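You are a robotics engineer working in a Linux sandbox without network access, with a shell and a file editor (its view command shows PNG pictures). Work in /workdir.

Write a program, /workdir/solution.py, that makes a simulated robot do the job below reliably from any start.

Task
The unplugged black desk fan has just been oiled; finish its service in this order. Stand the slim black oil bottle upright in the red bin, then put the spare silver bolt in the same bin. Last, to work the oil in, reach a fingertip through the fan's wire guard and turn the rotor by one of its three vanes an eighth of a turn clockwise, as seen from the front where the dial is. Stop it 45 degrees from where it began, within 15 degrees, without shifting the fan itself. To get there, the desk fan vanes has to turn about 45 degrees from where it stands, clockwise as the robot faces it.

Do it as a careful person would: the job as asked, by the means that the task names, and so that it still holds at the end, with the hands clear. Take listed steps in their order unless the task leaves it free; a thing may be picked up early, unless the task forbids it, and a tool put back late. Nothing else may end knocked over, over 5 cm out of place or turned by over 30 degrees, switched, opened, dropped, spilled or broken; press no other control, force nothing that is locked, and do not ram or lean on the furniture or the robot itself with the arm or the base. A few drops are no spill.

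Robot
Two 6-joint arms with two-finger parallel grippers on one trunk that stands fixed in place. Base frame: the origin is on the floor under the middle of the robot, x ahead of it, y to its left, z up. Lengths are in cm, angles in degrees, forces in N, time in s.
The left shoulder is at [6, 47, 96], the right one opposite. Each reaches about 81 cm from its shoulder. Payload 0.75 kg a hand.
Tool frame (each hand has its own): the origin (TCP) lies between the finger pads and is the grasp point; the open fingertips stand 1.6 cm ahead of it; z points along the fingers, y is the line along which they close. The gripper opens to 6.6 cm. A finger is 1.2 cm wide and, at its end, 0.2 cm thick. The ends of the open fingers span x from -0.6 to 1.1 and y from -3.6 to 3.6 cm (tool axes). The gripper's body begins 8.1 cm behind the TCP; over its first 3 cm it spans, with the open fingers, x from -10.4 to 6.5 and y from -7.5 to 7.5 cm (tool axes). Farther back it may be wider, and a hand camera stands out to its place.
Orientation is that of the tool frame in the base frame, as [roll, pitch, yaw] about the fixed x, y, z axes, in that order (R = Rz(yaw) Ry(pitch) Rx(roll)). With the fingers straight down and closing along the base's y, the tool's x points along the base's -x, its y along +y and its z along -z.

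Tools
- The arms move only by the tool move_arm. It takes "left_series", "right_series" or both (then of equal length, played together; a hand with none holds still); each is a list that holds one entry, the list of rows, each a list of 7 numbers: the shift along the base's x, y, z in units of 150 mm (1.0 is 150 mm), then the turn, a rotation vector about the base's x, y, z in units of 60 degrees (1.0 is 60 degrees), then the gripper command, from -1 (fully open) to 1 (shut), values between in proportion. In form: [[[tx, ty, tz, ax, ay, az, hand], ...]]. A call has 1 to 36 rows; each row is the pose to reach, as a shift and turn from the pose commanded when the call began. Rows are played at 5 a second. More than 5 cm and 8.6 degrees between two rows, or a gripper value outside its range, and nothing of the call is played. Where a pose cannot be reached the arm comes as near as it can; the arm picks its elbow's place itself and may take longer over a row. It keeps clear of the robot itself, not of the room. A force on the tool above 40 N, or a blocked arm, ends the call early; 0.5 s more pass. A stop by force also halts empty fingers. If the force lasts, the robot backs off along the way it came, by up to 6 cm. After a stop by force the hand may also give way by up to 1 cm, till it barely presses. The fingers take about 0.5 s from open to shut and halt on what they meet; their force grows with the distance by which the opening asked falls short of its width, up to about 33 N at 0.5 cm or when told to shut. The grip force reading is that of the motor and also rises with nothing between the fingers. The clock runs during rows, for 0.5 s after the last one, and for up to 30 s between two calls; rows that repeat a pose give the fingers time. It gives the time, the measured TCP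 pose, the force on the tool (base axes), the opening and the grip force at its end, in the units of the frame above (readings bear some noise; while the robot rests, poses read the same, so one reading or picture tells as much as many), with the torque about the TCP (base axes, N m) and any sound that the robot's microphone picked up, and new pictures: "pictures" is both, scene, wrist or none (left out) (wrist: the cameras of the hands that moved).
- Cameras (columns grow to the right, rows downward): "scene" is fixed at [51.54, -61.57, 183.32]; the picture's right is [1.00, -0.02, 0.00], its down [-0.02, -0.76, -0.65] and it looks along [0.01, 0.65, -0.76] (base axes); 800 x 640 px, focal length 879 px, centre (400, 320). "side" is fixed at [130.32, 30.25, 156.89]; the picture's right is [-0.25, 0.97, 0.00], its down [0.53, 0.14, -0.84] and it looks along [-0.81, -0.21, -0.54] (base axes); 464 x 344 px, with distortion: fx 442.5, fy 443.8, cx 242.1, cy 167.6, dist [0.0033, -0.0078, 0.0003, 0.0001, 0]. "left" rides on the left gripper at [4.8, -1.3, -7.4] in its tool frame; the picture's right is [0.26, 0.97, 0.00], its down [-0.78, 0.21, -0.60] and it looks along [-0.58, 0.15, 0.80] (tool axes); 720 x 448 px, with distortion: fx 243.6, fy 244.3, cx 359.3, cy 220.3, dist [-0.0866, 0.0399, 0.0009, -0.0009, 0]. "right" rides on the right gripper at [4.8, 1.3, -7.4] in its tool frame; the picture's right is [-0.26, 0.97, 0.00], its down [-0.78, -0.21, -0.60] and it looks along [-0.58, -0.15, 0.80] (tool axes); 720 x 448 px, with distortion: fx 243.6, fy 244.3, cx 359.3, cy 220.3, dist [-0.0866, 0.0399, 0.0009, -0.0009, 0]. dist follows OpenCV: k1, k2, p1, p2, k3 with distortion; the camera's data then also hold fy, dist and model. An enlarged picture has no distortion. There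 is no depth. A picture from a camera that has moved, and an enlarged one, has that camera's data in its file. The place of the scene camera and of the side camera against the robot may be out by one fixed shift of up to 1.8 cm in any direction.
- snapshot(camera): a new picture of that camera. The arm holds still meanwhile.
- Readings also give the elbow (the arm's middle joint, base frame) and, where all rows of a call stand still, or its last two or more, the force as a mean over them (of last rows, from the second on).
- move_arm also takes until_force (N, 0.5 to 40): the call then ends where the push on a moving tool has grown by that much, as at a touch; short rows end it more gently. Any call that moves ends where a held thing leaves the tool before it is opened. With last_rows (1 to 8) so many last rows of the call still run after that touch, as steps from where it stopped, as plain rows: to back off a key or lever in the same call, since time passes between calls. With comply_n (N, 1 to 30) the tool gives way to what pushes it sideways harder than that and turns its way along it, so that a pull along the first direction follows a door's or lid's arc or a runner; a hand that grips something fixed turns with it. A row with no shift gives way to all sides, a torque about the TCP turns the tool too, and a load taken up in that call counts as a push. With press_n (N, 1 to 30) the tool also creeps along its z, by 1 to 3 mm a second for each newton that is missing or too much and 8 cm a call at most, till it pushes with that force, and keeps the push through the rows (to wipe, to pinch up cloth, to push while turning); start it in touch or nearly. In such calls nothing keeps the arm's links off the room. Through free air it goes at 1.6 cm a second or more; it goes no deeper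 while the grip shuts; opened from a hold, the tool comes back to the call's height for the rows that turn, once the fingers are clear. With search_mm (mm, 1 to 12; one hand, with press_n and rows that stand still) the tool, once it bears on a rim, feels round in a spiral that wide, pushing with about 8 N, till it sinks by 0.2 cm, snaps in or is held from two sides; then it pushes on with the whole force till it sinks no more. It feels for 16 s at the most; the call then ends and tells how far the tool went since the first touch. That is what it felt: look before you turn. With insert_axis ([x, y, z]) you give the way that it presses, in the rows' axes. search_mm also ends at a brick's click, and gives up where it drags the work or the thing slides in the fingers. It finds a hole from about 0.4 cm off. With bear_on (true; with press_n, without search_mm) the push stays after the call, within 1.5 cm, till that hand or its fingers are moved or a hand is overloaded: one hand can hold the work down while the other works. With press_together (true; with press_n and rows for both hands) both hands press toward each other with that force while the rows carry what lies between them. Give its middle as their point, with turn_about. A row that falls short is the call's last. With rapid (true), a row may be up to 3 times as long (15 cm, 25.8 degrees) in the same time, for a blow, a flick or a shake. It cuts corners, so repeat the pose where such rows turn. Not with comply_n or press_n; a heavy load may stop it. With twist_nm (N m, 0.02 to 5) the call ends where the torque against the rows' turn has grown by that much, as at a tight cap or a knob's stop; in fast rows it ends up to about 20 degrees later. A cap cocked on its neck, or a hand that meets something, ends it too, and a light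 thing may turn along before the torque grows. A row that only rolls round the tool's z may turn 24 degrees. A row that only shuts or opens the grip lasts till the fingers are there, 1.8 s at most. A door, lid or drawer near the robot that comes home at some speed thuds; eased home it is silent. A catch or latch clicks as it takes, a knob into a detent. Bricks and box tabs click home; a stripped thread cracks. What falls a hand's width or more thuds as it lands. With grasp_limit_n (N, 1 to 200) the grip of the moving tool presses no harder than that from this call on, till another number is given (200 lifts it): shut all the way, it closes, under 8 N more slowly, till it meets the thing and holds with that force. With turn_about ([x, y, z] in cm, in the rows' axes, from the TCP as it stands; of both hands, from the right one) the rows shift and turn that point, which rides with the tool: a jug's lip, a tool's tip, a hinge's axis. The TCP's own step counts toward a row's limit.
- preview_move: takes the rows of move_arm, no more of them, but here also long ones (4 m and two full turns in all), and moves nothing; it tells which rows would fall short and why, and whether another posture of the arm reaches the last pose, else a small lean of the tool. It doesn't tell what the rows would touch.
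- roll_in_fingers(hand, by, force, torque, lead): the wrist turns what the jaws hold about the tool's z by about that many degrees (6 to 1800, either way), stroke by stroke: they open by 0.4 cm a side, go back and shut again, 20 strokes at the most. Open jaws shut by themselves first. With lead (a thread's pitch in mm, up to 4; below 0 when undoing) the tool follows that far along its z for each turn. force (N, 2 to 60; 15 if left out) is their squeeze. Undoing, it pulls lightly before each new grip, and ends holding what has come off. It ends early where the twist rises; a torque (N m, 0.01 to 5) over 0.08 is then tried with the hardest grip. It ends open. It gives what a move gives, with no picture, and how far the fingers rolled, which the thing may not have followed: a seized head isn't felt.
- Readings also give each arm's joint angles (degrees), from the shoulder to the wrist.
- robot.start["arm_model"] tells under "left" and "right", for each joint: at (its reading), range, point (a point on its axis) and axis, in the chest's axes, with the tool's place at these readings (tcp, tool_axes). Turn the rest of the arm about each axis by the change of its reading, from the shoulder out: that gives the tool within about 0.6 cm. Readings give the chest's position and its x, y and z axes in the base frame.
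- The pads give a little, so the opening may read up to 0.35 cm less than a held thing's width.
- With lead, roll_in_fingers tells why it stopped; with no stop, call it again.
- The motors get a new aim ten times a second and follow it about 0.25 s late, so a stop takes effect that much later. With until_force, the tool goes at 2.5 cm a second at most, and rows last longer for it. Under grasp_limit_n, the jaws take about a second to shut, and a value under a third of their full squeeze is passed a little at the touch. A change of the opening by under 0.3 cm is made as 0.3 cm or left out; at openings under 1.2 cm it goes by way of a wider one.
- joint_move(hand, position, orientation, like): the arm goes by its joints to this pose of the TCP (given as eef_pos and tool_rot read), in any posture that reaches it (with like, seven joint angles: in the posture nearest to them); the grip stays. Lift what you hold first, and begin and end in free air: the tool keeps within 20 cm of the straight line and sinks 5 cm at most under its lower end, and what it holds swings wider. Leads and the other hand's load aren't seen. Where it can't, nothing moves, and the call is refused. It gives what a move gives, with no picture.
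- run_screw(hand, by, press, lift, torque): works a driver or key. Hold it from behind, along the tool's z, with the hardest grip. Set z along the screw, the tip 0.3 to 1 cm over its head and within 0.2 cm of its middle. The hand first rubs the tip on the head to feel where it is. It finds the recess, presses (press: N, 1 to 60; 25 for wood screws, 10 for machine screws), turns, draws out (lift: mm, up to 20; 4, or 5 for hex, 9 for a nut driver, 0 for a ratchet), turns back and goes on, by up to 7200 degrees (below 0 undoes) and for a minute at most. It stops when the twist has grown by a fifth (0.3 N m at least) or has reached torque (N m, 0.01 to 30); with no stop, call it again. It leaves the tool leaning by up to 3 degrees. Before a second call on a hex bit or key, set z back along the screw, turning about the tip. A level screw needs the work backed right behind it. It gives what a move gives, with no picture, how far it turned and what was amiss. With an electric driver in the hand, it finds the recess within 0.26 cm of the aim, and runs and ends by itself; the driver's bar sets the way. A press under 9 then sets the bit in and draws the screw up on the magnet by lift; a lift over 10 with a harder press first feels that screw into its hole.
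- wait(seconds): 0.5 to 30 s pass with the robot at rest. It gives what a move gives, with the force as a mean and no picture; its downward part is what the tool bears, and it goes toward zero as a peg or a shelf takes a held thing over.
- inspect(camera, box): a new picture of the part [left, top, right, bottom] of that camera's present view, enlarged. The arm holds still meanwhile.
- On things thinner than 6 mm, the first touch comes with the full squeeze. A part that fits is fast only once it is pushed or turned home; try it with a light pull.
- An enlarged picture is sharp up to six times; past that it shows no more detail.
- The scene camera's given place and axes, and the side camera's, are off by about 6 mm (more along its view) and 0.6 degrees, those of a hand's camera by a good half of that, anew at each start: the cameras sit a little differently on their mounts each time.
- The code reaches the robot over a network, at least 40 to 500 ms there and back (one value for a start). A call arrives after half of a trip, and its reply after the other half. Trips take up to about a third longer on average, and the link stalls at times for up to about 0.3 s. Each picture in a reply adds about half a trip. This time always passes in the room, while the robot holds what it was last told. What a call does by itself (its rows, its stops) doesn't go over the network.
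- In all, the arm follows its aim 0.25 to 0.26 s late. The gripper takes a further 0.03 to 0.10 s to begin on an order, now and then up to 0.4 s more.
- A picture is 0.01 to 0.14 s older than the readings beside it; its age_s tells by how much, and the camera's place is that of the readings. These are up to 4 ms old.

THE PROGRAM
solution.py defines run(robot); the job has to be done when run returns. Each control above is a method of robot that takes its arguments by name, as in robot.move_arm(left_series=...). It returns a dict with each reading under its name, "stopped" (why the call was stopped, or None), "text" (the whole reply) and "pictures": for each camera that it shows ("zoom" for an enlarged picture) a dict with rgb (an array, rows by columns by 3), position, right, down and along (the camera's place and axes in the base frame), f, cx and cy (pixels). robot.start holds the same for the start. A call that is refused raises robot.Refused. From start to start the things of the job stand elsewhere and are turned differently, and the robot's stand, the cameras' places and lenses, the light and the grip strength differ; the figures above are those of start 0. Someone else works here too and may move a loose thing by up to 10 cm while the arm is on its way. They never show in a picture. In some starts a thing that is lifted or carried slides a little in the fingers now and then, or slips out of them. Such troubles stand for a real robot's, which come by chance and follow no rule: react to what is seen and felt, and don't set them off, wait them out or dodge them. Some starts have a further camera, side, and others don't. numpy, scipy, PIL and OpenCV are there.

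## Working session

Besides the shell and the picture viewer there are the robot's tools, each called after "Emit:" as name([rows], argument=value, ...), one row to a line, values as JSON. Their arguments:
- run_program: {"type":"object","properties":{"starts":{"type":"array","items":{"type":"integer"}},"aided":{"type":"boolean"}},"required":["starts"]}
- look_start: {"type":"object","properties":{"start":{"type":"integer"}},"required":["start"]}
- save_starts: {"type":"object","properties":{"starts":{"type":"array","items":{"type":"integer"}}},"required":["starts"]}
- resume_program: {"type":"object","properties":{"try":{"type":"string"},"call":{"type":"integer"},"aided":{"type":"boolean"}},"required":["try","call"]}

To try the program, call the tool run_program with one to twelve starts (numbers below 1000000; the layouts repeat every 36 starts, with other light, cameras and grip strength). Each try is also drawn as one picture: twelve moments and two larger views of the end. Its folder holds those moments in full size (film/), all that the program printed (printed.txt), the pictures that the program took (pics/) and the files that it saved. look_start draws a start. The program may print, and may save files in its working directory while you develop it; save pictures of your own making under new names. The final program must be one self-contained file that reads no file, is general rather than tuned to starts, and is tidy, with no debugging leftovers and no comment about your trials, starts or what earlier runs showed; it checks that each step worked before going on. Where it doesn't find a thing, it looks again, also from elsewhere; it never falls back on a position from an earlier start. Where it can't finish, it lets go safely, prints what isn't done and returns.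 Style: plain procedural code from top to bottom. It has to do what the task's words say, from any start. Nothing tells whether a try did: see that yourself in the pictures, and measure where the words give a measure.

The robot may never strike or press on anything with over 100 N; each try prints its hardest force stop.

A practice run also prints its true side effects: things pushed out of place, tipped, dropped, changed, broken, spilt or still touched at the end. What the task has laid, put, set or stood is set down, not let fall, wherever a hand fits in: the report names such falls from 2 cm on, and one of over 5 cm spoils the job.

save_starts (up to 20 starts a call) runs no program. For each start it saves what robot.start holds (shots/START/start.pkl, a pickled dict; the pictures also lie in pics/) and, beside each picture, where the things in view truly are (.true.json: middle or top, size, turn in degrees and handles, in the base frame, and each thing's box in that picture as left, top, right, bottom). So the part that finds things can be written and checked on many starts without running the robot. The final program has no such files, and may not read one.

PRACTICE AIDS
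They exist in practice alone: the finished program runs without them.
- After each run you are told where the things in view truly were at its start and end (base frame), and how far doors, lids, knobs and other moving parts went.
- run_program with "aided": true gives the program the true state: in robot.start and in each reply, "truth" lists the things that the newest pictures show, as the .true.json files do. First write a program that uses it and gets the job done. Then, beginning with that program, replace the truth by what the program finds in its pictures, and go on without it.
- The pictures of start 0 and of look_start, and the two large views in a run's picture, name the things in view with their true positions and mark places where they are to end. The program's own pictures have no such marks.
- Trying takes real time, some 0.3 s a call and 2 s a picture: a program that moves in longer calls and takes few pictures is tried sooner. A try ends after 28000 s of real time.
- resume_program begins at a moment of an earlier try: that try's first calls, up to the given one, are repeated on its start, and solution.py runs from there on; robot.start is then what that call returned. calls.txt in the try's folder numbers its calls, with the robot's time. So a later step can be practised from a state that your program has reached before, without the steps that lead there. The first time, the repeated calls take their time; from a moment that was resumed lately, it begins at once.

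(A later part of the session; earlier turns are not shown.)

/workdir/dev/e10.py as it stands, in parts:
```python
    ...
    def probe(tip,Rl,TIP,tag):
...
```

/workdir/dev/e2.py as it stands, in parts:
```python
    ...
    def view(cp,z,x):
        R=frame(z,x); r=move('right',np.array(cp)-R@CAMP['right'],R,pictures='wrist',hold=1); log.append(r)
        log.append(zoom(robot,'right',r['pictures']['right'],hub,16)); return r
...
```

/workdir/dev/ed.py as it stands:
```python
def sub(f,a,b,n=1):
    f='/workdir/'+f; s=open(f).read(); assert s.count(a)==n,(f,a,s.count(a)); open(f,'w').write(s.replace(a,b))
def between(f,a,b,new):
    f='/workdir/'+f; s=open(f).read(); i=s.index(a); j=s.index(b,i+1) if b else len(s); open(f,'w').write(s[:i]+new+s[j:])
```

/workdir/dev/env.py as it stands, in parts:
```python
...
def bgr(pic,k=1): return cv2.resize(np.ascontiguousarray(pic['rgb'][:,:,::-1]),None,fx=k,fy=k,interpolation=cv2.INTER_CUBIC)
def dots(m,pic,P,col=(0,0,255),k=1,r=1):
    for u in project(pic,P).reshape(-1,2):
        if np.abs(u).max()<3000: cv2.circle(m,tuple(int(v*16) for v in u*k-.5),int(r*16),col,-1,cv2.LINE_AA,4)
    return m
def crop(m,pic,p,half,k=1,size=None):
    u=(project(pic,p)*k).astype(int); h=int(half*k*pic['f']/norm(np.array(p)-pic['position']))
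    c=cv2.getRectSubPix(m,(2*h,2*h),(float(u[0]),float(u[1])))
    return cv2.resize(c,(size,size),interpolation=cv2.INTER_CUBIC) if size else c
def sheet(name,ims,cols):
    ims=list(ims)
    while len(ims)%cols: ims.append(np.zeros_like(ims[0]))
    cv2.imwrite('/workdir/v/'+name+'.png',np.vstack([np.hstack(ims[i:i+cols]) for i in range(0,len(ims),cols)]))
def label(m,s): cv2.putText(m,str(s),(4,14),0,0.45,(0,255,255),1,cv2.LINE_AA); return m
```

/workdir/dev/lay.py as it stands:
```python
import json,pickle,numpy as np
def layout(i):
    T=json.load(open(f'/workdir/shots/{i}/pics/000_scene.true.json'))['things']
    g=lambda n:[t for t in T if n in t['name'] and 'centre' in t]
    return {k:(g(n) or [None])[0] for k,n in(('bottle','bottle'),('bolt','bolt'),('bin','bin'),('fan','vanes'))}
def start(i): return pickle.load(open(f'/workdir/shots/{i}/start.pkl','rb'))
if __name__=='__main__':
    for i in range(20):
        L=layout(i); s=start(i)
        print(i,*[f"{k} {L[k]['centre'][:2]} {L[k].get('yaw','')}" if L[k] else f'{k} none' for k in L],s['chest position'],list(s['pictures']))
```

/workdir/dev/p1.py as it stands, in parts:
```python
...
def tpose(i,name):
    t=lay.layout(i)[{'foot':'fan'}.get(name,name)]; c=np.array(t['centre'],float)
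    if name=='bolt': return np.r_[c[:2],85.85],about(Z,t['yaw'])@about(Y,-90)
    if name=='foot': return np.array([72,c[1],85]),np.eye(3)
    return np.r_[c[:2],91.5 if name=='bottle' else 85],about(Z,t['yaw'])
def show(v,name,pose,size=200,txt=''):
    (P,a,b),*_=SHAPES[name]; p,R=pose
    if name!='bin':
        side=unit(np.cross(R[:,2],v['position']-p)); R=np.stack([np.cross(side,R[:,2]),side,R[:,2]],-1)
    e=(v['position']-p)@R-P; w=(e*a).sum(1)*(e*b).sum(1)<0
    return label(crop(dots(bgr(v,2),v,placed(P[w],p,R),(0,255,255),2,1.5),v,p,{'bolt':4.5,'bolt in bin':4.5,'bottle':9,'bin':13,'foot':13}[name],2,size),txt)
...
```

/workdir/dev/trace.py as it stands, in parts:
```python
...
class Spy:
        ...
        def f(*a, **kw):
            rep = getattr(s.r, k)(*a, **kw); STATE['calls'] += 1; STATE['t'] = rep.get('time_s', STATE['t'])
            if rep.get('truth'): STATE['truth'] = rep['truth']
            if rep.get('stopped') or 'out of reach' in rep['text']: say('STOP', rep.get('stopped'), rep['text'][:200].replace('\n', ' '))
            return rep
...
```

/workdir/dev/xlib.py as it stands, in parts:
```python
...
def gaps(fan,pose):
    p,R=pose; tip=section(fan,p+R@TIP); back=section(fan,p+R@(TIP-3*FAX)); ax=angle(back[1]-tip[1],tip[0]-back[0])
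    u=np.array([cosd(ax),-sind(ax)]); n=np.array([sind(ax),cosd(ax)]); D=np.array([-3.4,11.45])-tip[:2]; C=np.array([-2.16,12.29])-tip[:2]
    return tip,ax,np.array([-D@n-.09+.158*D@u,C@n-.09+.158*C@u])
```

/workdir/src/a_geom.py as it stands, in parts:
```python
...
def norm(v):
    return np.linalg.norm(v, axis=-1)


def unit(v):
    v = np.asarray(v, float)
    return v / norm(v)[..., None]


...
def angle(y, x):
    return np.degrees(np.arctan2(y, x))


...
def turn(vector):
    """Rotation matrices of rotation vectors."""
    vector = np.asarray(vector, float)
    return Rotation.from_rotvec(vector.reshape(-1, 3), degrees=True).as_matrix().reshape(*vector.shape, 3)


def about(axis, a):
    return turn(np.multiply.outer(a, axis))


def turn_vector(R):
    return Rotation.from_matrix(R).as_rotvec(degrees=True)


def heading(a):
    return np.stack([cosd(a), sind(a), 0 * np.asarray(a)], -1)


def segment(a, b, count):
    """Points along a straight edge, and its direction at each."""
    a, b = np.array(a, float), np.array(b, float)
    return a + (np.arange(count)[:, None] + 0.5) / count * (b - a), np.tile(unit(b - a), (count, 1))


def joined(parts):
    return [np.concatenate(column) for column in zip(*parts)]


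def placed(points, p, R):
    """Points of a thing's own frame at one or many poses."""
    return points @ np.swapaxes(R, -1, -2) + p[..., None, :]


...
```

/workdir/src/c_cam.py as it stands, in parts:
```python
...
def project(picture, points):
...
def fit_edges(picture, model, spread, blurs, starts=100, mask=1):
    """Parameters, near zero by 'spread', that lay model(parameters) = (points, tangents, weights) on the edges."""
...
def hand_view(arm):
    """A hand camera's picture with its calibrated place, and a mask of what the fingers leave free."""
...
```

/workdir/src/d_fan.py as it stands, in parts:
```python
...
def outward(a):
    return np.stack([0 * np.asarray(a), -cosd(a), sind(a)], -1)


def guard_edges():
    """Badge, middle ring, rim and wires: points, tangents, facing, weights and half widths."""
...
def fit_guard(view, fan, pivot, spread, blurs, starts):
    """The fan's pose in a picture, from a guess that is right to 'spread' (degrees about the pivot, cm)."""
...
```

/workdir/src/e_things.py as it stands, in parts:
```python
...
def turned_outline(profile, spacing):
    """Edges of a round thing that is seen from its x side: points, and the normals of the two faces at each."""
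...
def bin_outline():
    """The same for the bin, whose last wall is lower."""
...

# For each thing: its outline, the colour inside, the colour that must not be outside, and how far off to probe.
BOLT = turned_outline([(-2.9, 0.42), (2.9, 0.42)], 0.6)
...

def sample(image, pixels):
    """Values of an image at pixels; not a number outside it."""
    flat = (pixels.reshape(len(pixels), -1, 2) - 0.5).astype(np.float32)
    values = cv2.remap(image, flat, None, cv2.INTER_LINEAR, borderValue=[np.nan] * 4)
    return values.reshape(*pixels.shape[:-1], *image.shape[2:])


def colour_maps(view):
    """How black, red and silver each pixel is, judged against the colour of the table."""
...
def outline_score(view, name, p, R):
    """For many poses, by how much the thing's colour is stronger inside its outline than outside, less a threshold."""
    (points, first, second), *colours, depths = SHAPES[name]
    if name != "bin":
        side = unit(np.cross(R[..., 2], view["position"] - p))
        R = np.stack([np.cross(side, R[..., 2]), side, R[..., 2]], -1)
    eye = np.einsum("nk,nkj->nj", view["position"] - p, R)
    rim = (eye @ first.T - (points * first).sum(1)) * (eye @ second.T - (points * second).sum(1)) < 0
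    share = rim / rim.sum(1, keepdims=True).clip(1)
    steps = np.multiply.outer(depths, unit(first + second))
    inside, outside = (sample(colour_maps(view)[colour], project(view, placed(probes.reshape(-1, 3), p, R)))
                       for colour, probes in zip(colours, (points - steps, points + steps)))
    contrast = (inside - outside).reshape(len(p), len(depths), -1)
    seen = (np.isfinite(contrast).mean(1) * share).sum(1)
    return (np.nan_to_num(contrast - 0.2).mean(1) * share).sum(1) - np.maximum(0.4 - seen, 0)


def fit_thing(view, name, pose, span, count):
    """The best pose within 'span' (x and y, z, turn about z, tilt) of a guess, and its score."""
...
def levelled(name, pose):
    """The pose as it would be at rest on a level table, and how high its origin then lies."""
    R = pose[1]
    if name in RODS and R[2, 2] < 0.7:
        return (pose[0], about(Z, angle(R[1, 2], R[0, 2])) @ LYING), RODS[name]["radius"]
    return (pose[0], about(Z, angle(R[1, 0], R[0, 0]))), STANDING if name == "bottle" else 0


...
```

View /workdir/runs/018_start0/film.png

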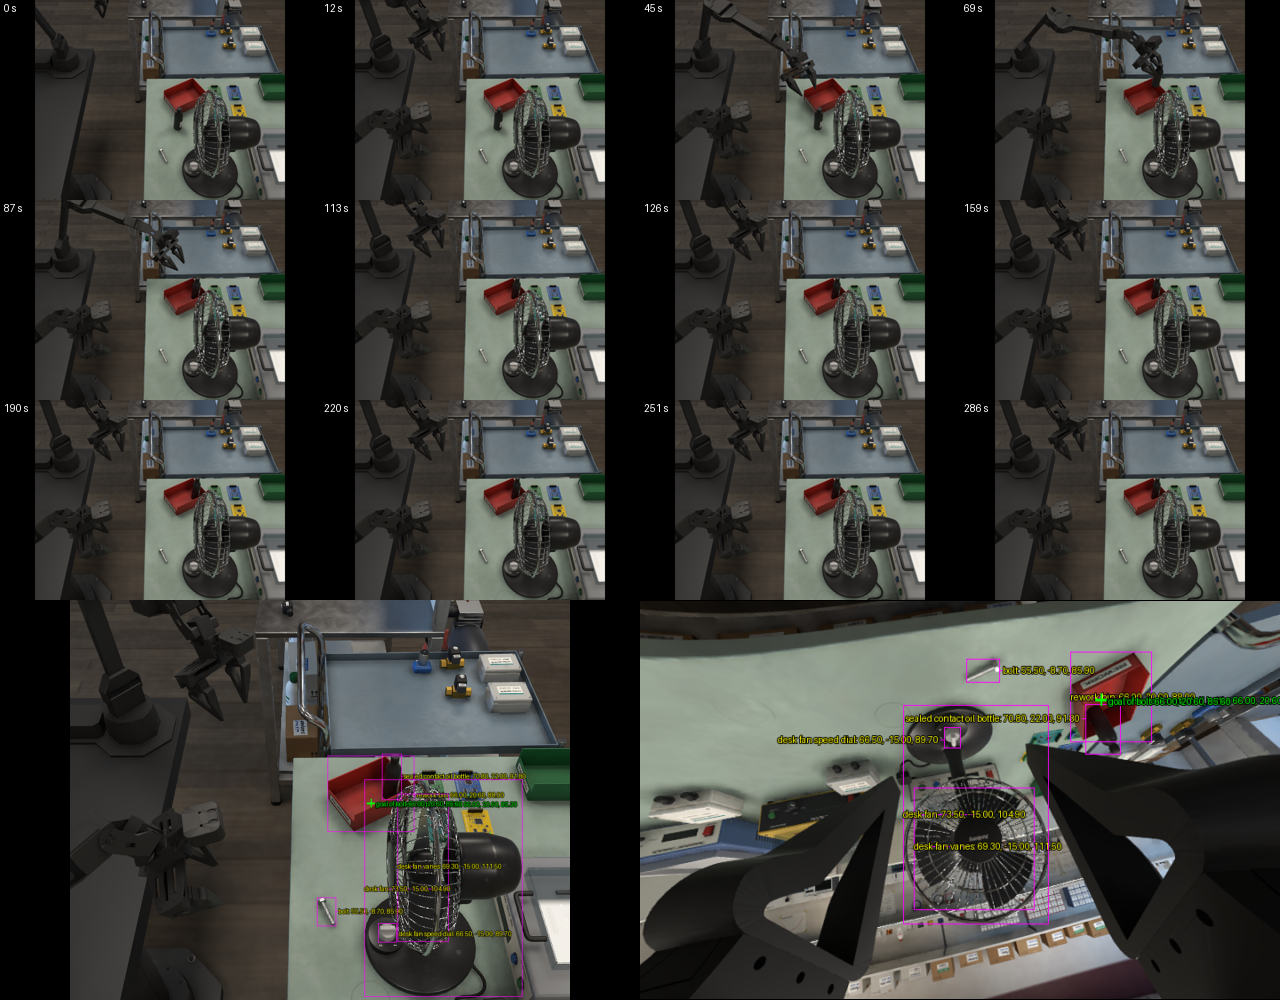

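```bash
cd /workdir/dev && cat >> env.py <<'EOF'
def load(run):
    L=pickle.load(open(glob.glob('/workdir/runs/%s*/log.pkl'%run)[0],'rb'))
    for e in L:
        if 'view' in e: e['view']['rgb']=cv2.imdecode(e['view']['rgb'],1)
    return L
def tr(truth,name):
    c=[t for t in truth or [] if {'foot':'vanes','bin':'rework bin'}.get(name,name) in t['name'] and 'centre' in t]
    return c[0] if c else None
EOF
cat > b1.py <<'EOF'
from env import *
import p1
V=[]
for i in (13,0,3,5):
    for tag,cam,v,pose,t in pickle.load(open(f'/workdir/runs/016_start{i}/log.pkl','rb')):
        if tag in('bolt','survey') and cam=='right': V.append((v,p1.tpose(i,'bolt')))
for e in load('018')[:40]:
    if e['tag']=='update' and e['name']=='bolt': V.append((e['view'],p1.tpose(0,'bolt'))); break
if __name__=='__main__':
  ims=[]
  for v,tp in V:
    ps,sc=fit_thing(v,'bolt',tp,(5,2.5,15,5),2000)
    c=colour_maps(v); s=np.nan_to_num(c['silver'])
    ims.append(np.vstack([crop(bgr(v,2),v,ps[0],4.5,2,200),crop(cv2.resize(np.dstack([s*255]*3).astype(np.uint8),None,fx=2,fy=2),v,ps[0],4.5,2,200)]))
  sheet('m',ims,9)
EOF
python3 b1.py
```

```text
(no output)
```

View /workdir/v/m.png

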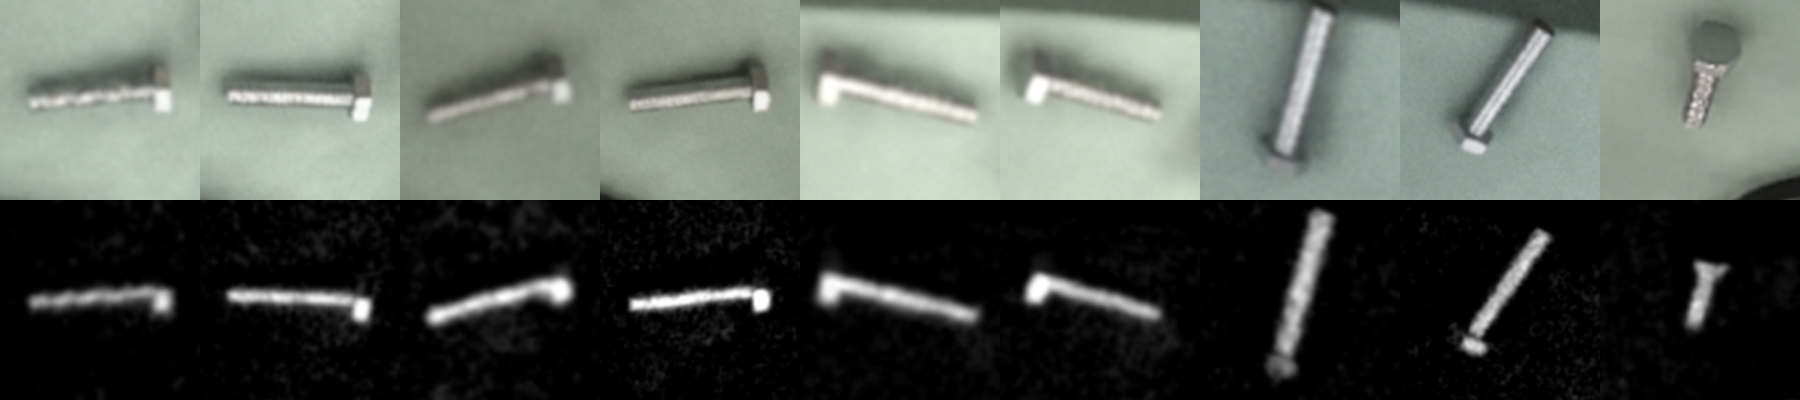

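```bash
cd /workdir/dev && cat > b2.py <<'EOF'
from b1 import *
HEAD=2.25; RS=.5; HL=2.9
def bolt_edges(eye):
    """Edges of head and shank that show from a point in the bolt's own frame, with its x pointing down."""
    parts = []
    for a in range(0, 360, 60):
        first, second = 0.98 * heading(a - 30), 0.98 * heading(a + 30)
        side, next_side = (heading(a + k) @ eye > 0.85 for k in (0, 60))
        if side or eye[2] > HL:
            parts.append(segment(first + HL * Z, second + HL * Z, 5))
        if side or eye[2] < HEAD:
            parts.append(segment(first + HEAD * Z, second + HEAD * Z, 5))
        if side or next_side:
            parts.append(segment(second + HEAD * Z, second + HL * Z, 3))
    toward = angle(eye[1], eye[0])
    hidden = np.clip((eye[2] - HEAD) / norm(eye[:2]), 0, 4) * 0.85
    for a in (toward - 90, toward + 90):
        parts.append(segment(RS * heading(a) - HL * Z, RS * heading(a) + (HEAD - hidden) * Z, 14))
    a = toward + np.linspace(-80, 80, 8)
    parts += [(RS * heading(a + k) - HL * Z, heading(a + k + 90)) for k in ((0, 180) if eye[2] < -HL else (0,))]
    return joined(parts)

def fit_bolt(view, pose, depth):
    fits = []
    ray = unit(pose[0] - view["position"])
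    frame = np.array([unit(np.cross(ray, Z)), unit(np.cross(ray, np.cross(ray, Z))), ray])
    for flip in (0, 180):
        R = about(Z, flip) @ pose[1]
        points, tangents = (v @ R.T for v in bolt_edges((view["position"] - pose[0]) @ R))
        def model(x):
            return points @ turn(x[3:]).T + pose[0] + x[:3] @ frame, tangents @ turn(x[3:]).T, np.ones(len(points))
        k=view['f']/norm(pose[0]-view['position'])/20
        x, score = fit_edges(view, model, [0.35, 0.35, depth, 3, 3, 4], (2*k+.3, 1.2*k+.2, .7*k+.3), 200, view.get("free", 1))
        fits.append(((pose[0] + x[:3] @ frame, turn(x[3:]) @ R), score))
    return sorted(fits,key=lambda f:-f[1])
def showb(v,ps,txt,size=200):
    P,_=bolt_edges((v['position']-ps[0])@ps[1]); k=max(2,int(60/(v['f']/norm(ps[0]-v['position']))))
    return label(crop(dots(bgr(v,k),v,placed(P,*ps),(0,0,255),k,1.5),v,ps[0],4.5,k,size),txt)
if __name__=='__main__':
  ims=[]
  V+=[(lay.start(i)['pictures']['scene'],p1.tpose(i,'bolt')) for i in range(18)]
  for v,tp in V:
    hand='free' in v
    ps,sc=fit_thing(v,'bolt',tp,(5,2.5 if hand else .3,15,5 if hand else .3),2000); t=time.time()
    F=fit_bolt(v,levelled('bolt',ps)[0],1.5 if hand else .1); q=F[0][0]
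    print('%.2f'%sc,ps[0]-tp[0],'->',q[0]-tp[0],'%.2f %.2f'%(F[0][1],F[1][1]),'%.0f'%np.degrees(np.arccos(q[1][:,2]@tp[1][:,2])),'%.2fs'%(time.time()-t))
    ims.append(showb(v,q,'%.2f'%F[0][1]))
  sheet('m',ims,9)
EOF
python3 b2.py
```

```text
0.24 [ 0.91 -0.03 -0.83] -> [ 0.76 -0.09 -1.99] 0.49 0.46 6 0.33s
0.36 [ 0.43 -0.23 -0.37] -> [ 1.27 -0.34 -2.92] 0.55 0.46 5 0.29s
0.43 [ 0.7  -0.07 -0.44] -> [ 0.06 -0.58 -0.74] 0.51 0.48 177 0.28s
0.43 [ 0.71  0.23 -0.61] -> [-0.21 -0.45  0.01] 0.72 0.39 12 0.29s
0.36 [ 3.75 -3.56 -1.23] -> [ 2.94 -4.26 -1.64] 0.54 0.53 9 0.28s
0.27 [ 1.95 -2.26 -2.5 ] -> [ 3.8  -2.03 -4.88] 0.51 0.37 171 0.28s
0.31 [ 0.45 -0.93 -1.52] -> [  5.67  -1.94 -13.67] 0.59 0.42 177 0.28s
0.30 [ 1.05 -0.14 -1.32] -> [ 5.44  1.4  -7.59] 0.71 0.58 173 0.30s
0.25 [ 1.06 -2.92 -2.5 ] -> [ 0.32 -1.03 -2.  ] 0.70 0.36 6 0.29s
0.49 [-1.4   2.03 -0.01] -> [-1.85  1.33 -0.41] 0.38 0.31 178 0.46s
0.46 [-0.26  2.02 -0.06] -> [-0.11  1.68 -0.2 ] 0.46 0.36 5 0.45s
0.23 [0.35 3.01 0.01] -> [ 1.46  2.25 -0.76] 0.56 0.35 5 0.46s
0.22 [ 0.65 -0.38 -0.01] -> [ 0.98 -1.29 -0.58] 0.45 0.44 1 0.44s
0.47 [-1.25  1.04 -0.01] -> [-1.91  0.57 -0.3 ] 0.40 0.30 175 0.44s
0.25 [-1.17 -2.89 -0.01] -> [-1.29 -2.28 -0.77] 0.56 0.45 177 0.47s
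0.33 [-0.95  1.04 -0.03] -> [-1.07  0.2  -0.53] 0.50 0.43 0 0.40s
0.39 [ 0.23  0.36 -0.02] -> [ 0.04 -0.21 -0.6 ] 0.48 0.39 177 0.42s
0.32 [-0.39  1.27 -0.01] -> [-0.43  0.61 -0.48] 0.56 0.42 9 0.41s
0.47 [ 0.65  0.1  -0.01] -> [ 0.84  0.23 -0.08] 0.46 0.42 5 0.40s
0.50 [-0.71  0.2   0.02] -> [-0.58  0.32 -0.09] 0.39 0.37 6 0.41s
0.47 [-0.72  2.35 -0.05] -> [-1.39  1.8  -0.36] 0.42 0.35 176 0.42s
0.37 [ 0.1  -1.02 -0.03] -> [ 0.2  -1.8  -0.21] 0.67 0.42 3 0.40s
0.13 [-1.03  0.23 -0.01] -> [-0.98  0.82 -0.61] 0.61 0.44 4 0.42s
0.47 [ 2.    0.47 -0.  ] -> [ 1.29  0.8  -0.33] 0.53 0.36 174 0.40s
0.33 [ 1.45 -2.08 -0.01] -> [ 0.71 -1.76 -0.36] 0.39 0.33 177 0.39s
0.36 [-0.28  0.92  0.01] -> [ 0.12  0.79 -0.03] 0.44 0.37 9 0.40s
0.29 [-0.15 -2.81  0.03] -> [-0.36 -2.15 -0.67] 0.51 0.45 170 0.39s
```

View /workdir/v/m.png

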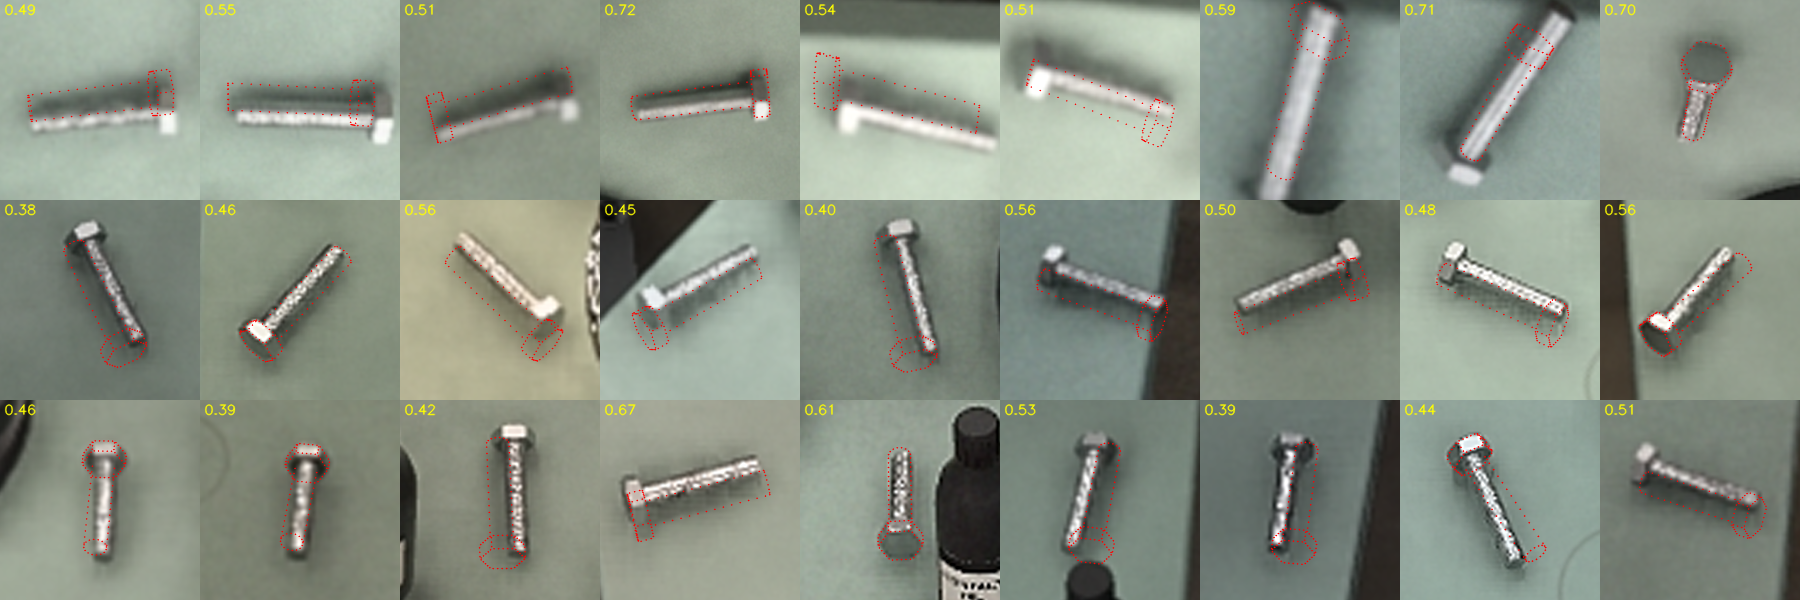

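```bash
cd /workdir/dev && python3 - <<'EOF'
from ed import *
between('src/e_things.py','# For each thing: its outline','def sample','''def bolt_outline():
    """The same for the parts of the bolt that shine: the ridge of the shank and the top of the head. Here x is up."""
    parts = []
    for first, second, count, normal in (((0.3, 0.36, -2.8), (0.3, 0.36, 2.1), 7, Y), ((0.3, 0, -2.9), (0.3, 0.2, -2.9), 2, -Z),
                                         ((0.85, 0.5, 2.35), (0.85, 0.5, 2.8), 2, Y), ((0.85, 0, 2.9), (0.85, 0.4, 2.9), 2, Z)):
        points, _ = segment(first, second, count)
        parts += [(points * mirror, *(0 * points + normal * mirror + k * X for k in (-99, 99))) for mirror in (1, 1 - 2 * Y)]
    return joined(parts)


# For each thing: its outline, the colour inside, the colour that must not be outside, and how far off to probe.
SHAPES = {
    "bottle": (turned_outline([(-6.5, 1.75), (2.5, 1.75), (3.5, 1.55), (4.8, 0.93), (6.5, 0.93)], 0.7),
               "black", "black", (0.12, 0.35, 0.9)),
    "bolt": (bolt_outline(), "silver", "foreign", (0.15, 0.36)),
    "bolt in bin": (bolt_outline(), "light", "light", (0.15, 0.36)),
    "bin": (bin_outline(), "red", "red", (0.2, 0.6, 1.6)),
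    "foot": (turned_outline([(0, 10.2), (0.8, 10.2)], 2.5), "black", "black", (0.2, 0.7, 2.0))}


''')
sub('src/e_things.py','''side = unit(np.cross(R[..., 2], view["position"] - p))''','''side = unit(np.cross(R[..., 2], Z if "bolt" in name else view["position"] - p) + 1e-9)''')
sub('dev/p1.py','''np.cross(R[:,2],v['position']-p)''','''np.cross(R[:,2],Z if 'bolt' in name else v['position']-p)''')
EOF
cat > b3.py <<'EOF'
from b1 import *
V+=[(lay.start(i)['pictures']['scene'],p1.tpose(i,'bolt')) for i in range(18)]
def wings(v,ps):
    c=colour_maps(v); odd=np.maximum(c['silver'],np.clip(3*c['black'],0,1))
    a=np.arange(0,360,30); P=.8*heading(a)+2.55*Z
    return [np.nanmean(sample(odd,project(v,placed(P*[1,1,s],*ps))[None])) for s in(1,-1)]
ims=[]
for v,tp in V:
    hand='free' in v
    F=[fit_thing(v,'bolt',(tp[0],about(Z,f)@tp[1]),(5,2.5 if hand else .3,15,5 if hand else .3),2000) for f in(0,180)]
    q,sc=max(F,key=lambda f:f[1]); w=wings(v,F[0][0])
    print(q[0]-tp[0],'%.2f %.2f'%(F[0][1],F[1][1]),'wings %.2f %.2f'%tuple(w),'%.0f'%np.degrees(np.arccos(q[1][:,2]@tp[1][:,2])))
    ims.append(p1.show(v,'bolt',q,200,'%.2f'%sc))
sheet('m',ims,9)
EOF
python3 b3.py
```

```text
[ 0.63 -0.11 -0.92] 0.32 0.23 wings 0.77 0.52 5
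[ 0.3  -0.33 -0.57] 0.50 0.38 wings 0.85 0.57 5
[ 0.17 -0.47 -0.11] 0.49 0.41 wings 0.97 0.61 3
[ 0.33  0.01 -0.53] 0.62 0.43 wings 0.99 0.67 4
[ 3.63 -3.53 -1.51] 0.42 0.35 wings 0.92 0.53 7
[ 1.66 -2.44 -2.5 ] 0.37 0.24 wings 0.91 0.43 10
[ 0.31 -0.92 -1.65] 0.27 0.26 wings 0.74 0.72 2
[ 0.28 -0.26 -1.01] 0.40 0.31 wings 0.81 0.68 0
[-0.34 -0.1  -1.06] 0.33 0.19 wings 0.84 0.24 4
[-1.38  1.74  0.01] 0.59 0.42 wings 0.91 0.67 0
[-0.24  1.77 -0.07] 0.66 0.41 wings 0.93 0.55 1
[1.37 2.69 0.02] 0.25 0.20 wings 0.69 0.41 2
[ 0.7  -0.81 -0.01] 0.31 0.20 wings 0.74 0.25 1
[-1.31  0.83  0.01] 0.59 0.40 wings 0.89 0.75 2
[-1.4  -2.21  0.01] 0.33 0.16 wings 0.85 0.74 6
[-1.05  0.77 -0.02] 0.46 0.37 wings 0.83 0.68 3
[ 0.25 -0.1  -0.04] 0.52 0.32 wings 0.82 0.67 4
[-0.67  0.67 -0.05] 0.47 0.30 wings 0.94 0.44 1
[0.56 0.57 0.  ] 0.50 0.37 wings 0.86 0.61 2
[-0.72  0.74 -0.01] 0.53 0.44 wings 0.93 0.76 1
[-0.72  2.02 -0.03] 0.62 0.40 wings 0.92 0.73 1
[ 0.07 -1.11 -0.02] 0.44 0.35 wings 0.74 0.64 0
[-1.13  1.36 -0.04] 0.21 0.13 wings 0.84 0.30 1
[1.94 0.91 0.01] 0.50 0.40 wings 0.88 0.63 2
[ 1.35 -1.61  0.01] 0.33 0.27 wings 0.87 0.77 2
[-0.29  0.58 -0.01] 0.50 0.32 wings 0.93 0.72 1
[-0.18 -2.42 -0.  ] 0.37 0.18 wings 0.77 0.69 3
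```

View /workdir/v/m.png

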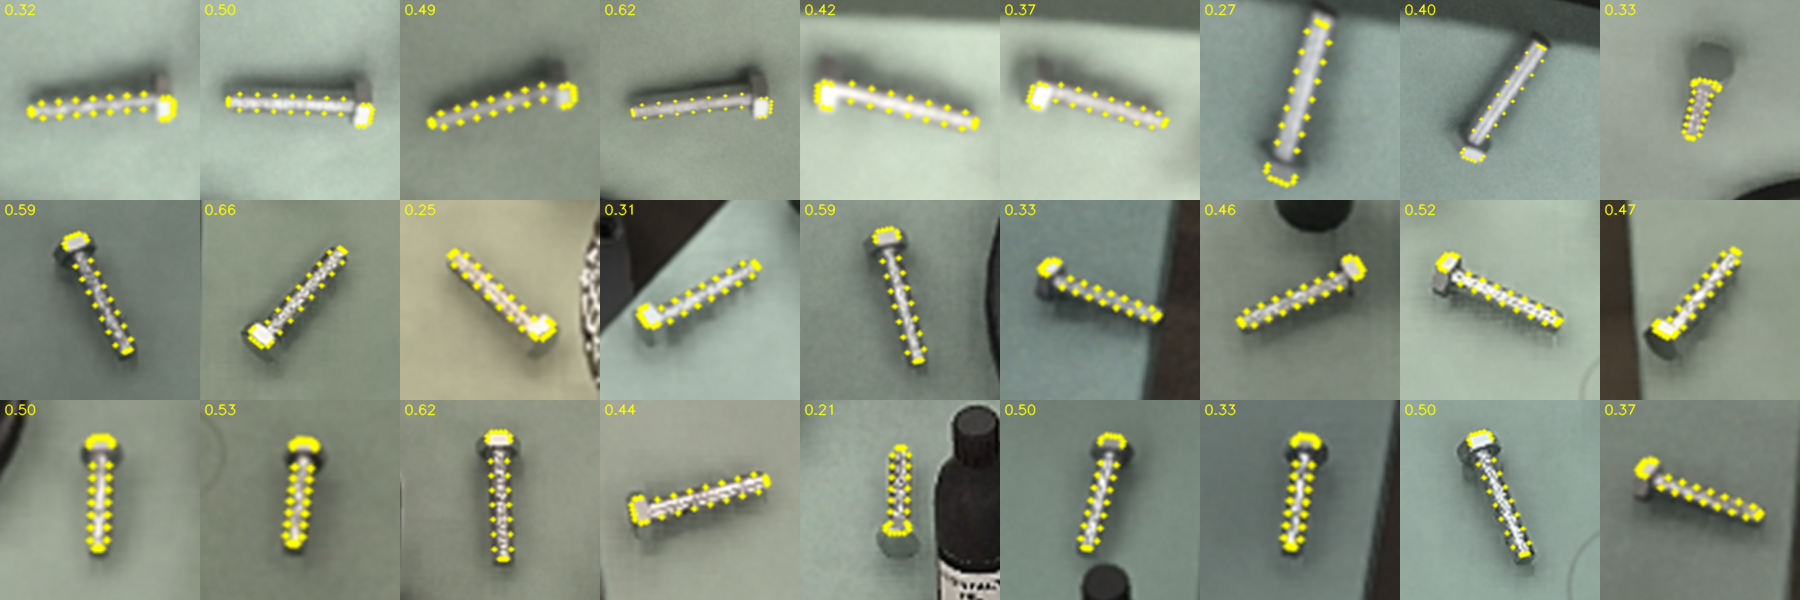

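```bash
cd /workdir/dev && cat > look.py <<'EOF'
"""look.py run first last [cols] : draws logged update/hold views with fitted outlines"""
from env import *
def outline(v,name,pose):
    (P,a,b),*_=SHAPES[name]; p,R=pose
    if name!='bin':
        side=unit(np.cross(R[:,2],Z if 'bolt' in name else v['position']-p)+1e-9); R=np.stack([np.cross(side,R[:,2]),side,R[:,2]],-1)
    e=(v['position']-p)@R-P; return placed(P[(e*a).sum(1)*(e*b).sum(1)<0],p,R)
def draw(e,k=.66):
    v=e['view']; m=bgr(v,k)
    if e['tag']=='hold': dots(m,v,outline(v,e['name'],e['after']),(0,255,255),k,1.2)
    elif 'after' in e:
        for n in('bin','bottle','bolt','foot'):
            if n in e['after']: dots(m,v,outline(v,n,e['after'][n]),(0,255,255) if n==e.get('name') else (255,255,0),k,1.2)
    return label(cv2.resize(m,(int(720*k),int(448*k))),'%d %s %s'%(e['call'],e['tag'],e.get('name','')))
if __name__=='__main__':
    L=load(sys.argv[1]); E={}
    for e in L:
        if int(sys.argv[2])<=e['call']<=int(sys.argv[3]) and (e['tag']!='survey' or 's' in sys.argv[4:]): E[e['call'],id(e) if e['tag']=='survey' else 0]=e
    sheet('m',[draw(e) for e in E.values()],4 if len(E)>4 else 2)
EOF
python3 look.py 018 8 20; ls -la --time-style=full-iso ../runs/018_start0/pics | sed -n '4p;30p;$p'; head -5 ../runs/018_start0/calls.txt | cut -c1-150
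```

```text
-rw-r--r-- 1 agent agent    274 1970-01-01 00:00:00.000000000 +0000 000_left.json
-rw-r--r-- 1 agent agent    273 1970-01-01 00:00:00.000000000 +0000 021_left.json
-rw-r--r-- 1 agent agent 449052 1970-01-01 00:00:00.000000000 +0000 102_right.png
1 6.1 s move_arm
2 11.8 s move_arm
3 12.0 s snapshot
4 12.4 s snapshot
5 12.8 s snapshot
```

View /workdir/v/m.png

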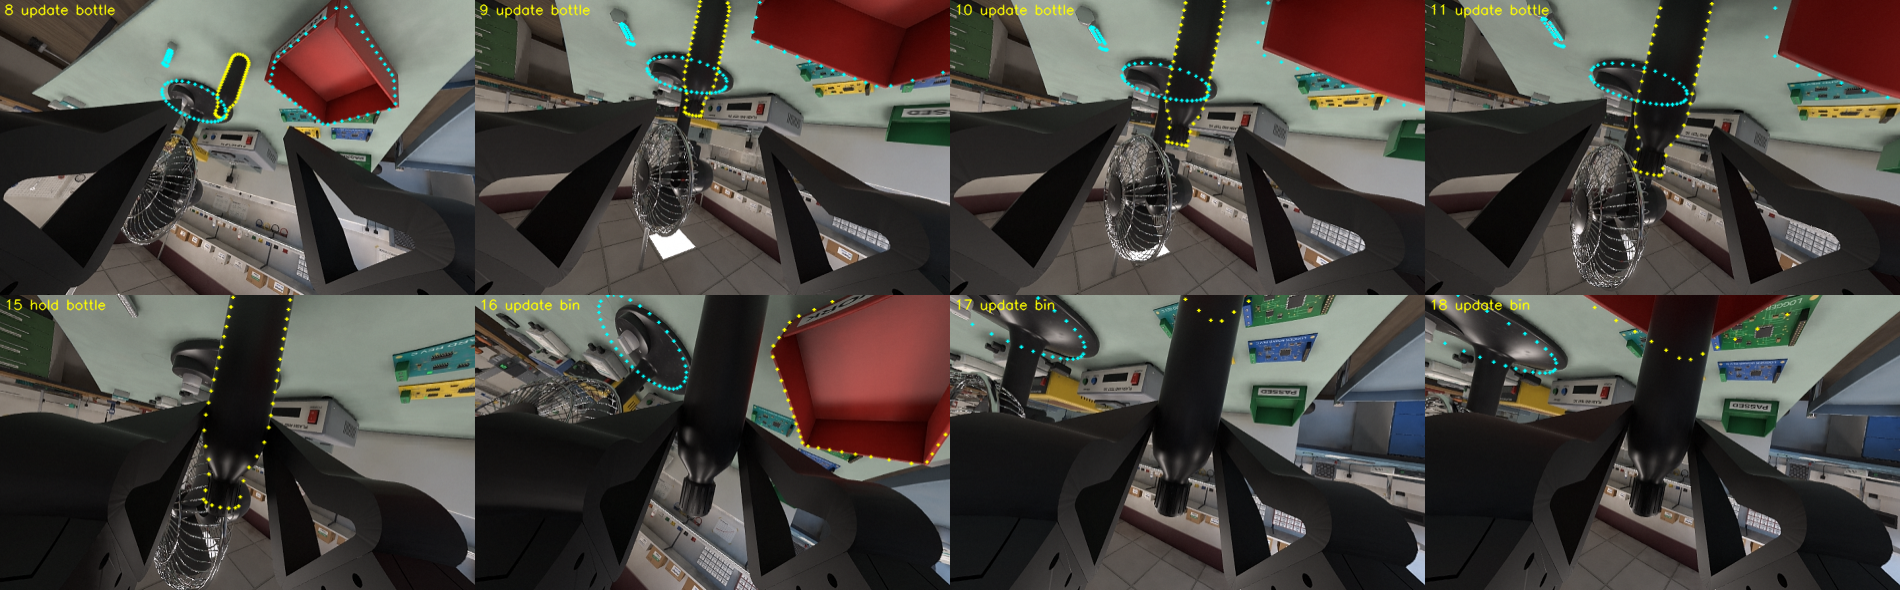

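```bash
cd /workdir/dev && cat >> ../src/d_fan.py <<'EOF'
def vane_angle(view, fan):
    """Where a vane's middle stands, from -60 to 60 degrees, and how much darker the vanes are than the gaps."""
    trials = np.arange(-60, 60.0)
    a, r = np.mgrid[-58:60:4, 6.5:10.6:1].reshape(2, -1)
    around = trials[:, None, None] + np.c_[[0, 120, 240]] + a
    points = np.clip(a / 17, -1.75, 1.75)[:, None] * X + r[:, None] * outward(around)
    dark = -np.log(cv2.blur(cv2.erode(view["rgb"].mean(2).astype(np.float32), np.ones((3, 3))), (3, 3)) + 15)
    dark[view["free"] == 0] = np.nan
    values = np.ma.masked_invalid(sample(dark, project(view, placed(points, *fan))))
    contrast = (values[..., np.abs(a) < 29].mean(2) - values[..., np.abs(a) > 29].mean(2)).mean(1).filled(0)
    return trials[np.argmax(contrast)], contrast.max()


EOF
cat > f4.py <<'EOF'
from env import *
V=[]
for i in (13,0,3,5):
    for tag,cam,v,pose,t in pickle.load(open(f'/workdir/runs/016_start{i}/log.pkl','rb')):
        if tag=='survey' and cam=='right': V.append((v,np.array(lay.layout(i)['fan']['centre'])))
V.append((load('018')[3]['view'],np.array(lay.layout(0)['fan']['centre'])))
rg=np.random.default_rng(1); ims=[]
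for v,c in V:
    for k in range(4):
        t=time.time(); fan=(c+rg.uniform(-3,3,3)*(k>0),np.eye(3))
        fan,s0=fit_guard(v,fan,fan[0],(3,2.5),(12,8,5,3),600)
        fan,sc=fit_guard(v,(fan[0],np.eye(3)),fan[0],(3,.7),(4,2.5,1.5,1),300)
        print(fan[0]-c,turn_vector(fan[1]),'%.2f %.2f'%(s0,sc),'vane %.0f %.2f'%vane_angle(v,fan),'%.1fs'%(time.time()-t))
    P=guard_edges()[0][:432]; ims.append(crop(dots(bgr(v,2),v,placed(P,*fan),(0,255,255),2),v,fan[0],16,2,380))
sheet('m',ims,5)
EOF
python3 f4.py
```

```text
[0.56 2.44 0.23] [ 3.32 -1.51  5.42] 0.63 0.44 vane 5 0.67 1.3s
[0.56 2.44 0.23] [ 3.32 -1.51  5.42] 0.64 0.44 vane 5 0.67 1.0s
[0.56 2.44 0.23] [ 3.32 -1.51  5.42] 0.63 0.44 vane 5 0.67 1.0s
[0.56 2.44 0.23] [ 3.32 -1.51  5.42] 0.62 0.44 vane 5 0.67 1.0s
[0.29 1.6  0.36] [-2.85 -3.2   2.98] 0.64 0.43 vane -3 0.69 1.0s
[0.28 1.6  0.36] [-2.84 -3.2   2.98] 0.64 0.43 vane -3 0.69 1.0s
[0.28 1.6  0.36] [-2.84 -3.2   2.98] 0.64 0.43 vane -3 0.69 1.0s
[0.28 1.6  0.36] [-2.84 -3.2   2.99] 0.63 0.43 vane -3 0.69 1.0s
[1.36 1.01 1.95] [-1.03 -4.36  2.55] 0.41 0.28 vane 4 0.87 1.0s
[1.37 1.01 1.95] [-1.02 -4.35  2.56] 0.46 0.29 vane 4 0.87 0.9s
[1.37 1.01 1.95] [-1.03 -4.35  2.56] 0.43 0.29 vane 4 0.87 0.9s
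[1.39 1.02 1.95] [-0.98 -4.35  2.56] 0.43 0.29 vane 4 0.87 0.9s
[ 0.96 -1.05 -0.84] [0.43 0.55 0.33] 0.39 0.26 vane -4 0.94 1.0s
[ 0.94 -1.06 -0.84] [0.4  0.56 0.29] 0.38 0.26 vane -4 0.94 0.9s
[ 0.93 -1.06 -0.84] [0.37 0.57 0.3 ] 0.40 0.26 vane -4 0.94 0.9s
[ 0.94 -1.05 -0.84] [0.41 0.56 0.3 ] 0.40 0.26 vane -4 0.94 1.0s
[0.78 1.4  0.43] [ 2.82 -2.7   2.64] 0.67 0.45 vane 2 0.66 1.0s
[0.78 1.4  0.43] [ 2.83 -2.7   2.64] 0.68 0.45 vane 2 0.66 1.0s
[0.78 1.4  0.43] [ 2.82 -2.7   2.64] 0.67 0.45 vane 2 0.66 1.0s
[0.78 1.4  0.43] [ 2.83 -2.7   2.64] 0.67 0.45 vane 2 0.66 1.0s
```

View /workdir/v/m.png

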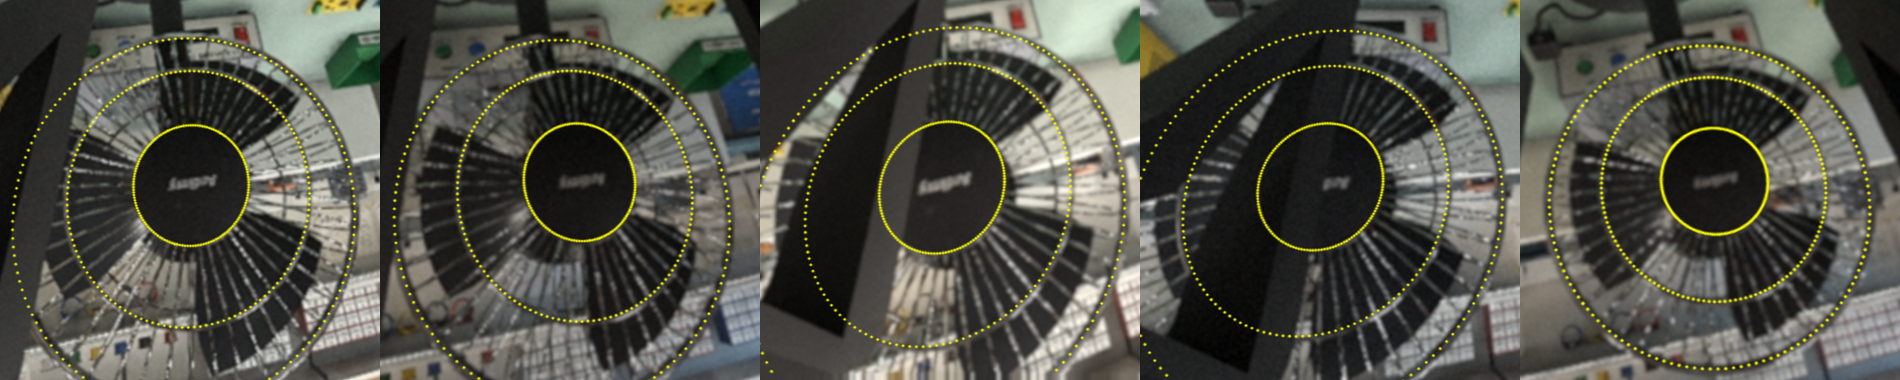

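```bash
cd /workdir/dev && cat > f5.py <<'EOF'
from env import *
mount,log=pickle.load(open('/workdir/runs/015_start12/log.pkl','rb'))
ims=[]
for k,(tag,(a,tilt,d),pose,fan,sc,rep) in enumerate(log):
    v=hand_view(dict(picture=rep['pictures']['right'],mount=mount,pose=pose,width=rep['right_width']))
    t=[t for t in rep['truth'] if 'vanes' in t['name'] and 'centre' in t][0]
    va=vane_angle(v,fan); print(tag,a,d,'roll %.1f'%angle(fan[1][2,1],fan[1][2,2]),'vane %.0f %.2f'%va,'true',t['now'])
    if k in(0,6,12,18): ims.append(bgr(v,.66))
sheet('m',ims,4)
EOF
python3 f5.py
```

```text
 12 -6 roll 2.0 vane -49 0.13 true -0.0
 12 -3 roll 2.7 vane -26 0.19 true -0.0
in 12 -1.5 roll 2.0 vane -33 0.07 true -0.0
in 12 0 roll 2.2 vane -32 -0.01 true -0.0
in 12 1 roll 2.5 vane -32 0.18 true -0.0
in 10 1.8 roll 2.4 vane -25 0.35 true -0.0
in 8 2.5 roll 4.2 vane -23 0.44 true -0.0
cw 4 2.5 roll 4.0 vane -37 0.50 true -0.0
cw 0 2.5 roll 4.2 vane -38 0.53 true -0.1
cw -4 2.5 roll 3.4 vane -58 0.46 true -0.1
cw -8 2.5 roll 2.6 vane -51 0.64 true 4.1
cw -12 2.5 roll 2.5 vane -44 0.78 true 7.2
cw -16 2.5 roll 2.1 vane -50 0.89 true 10.3
cw -20 2.5 roll 2.2 vane -55 0.73 true 12.7
cw -24 2.5 roll 2.2 vane 54 0.50 true 15.7
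cw -28 2.5 roll 2.3 vane 47 0.41 true 17.9
cw -32 2.5 roll 1.7 vane 49 0.69 true 27.6
cw -36 2.5 roll 1.4 vane 12 0.47 true 28.7
cw -40 2.5 roll 1.3 vane 41 0.46 true 36.4
cw -44 2.5 roll 1.9 vane 40 0.37 true 40.4
out -44 1.8 roll 1.7 vane 35 0.29 true 40.4
out -44 1 roll 0.8 vane 30 0.25 true 40.4
out -44 -1 roll 0.5 vane 37 0.65 true 40.4
out -44 -4 roll 1.3 vane 34 0.48 true 40.4
```

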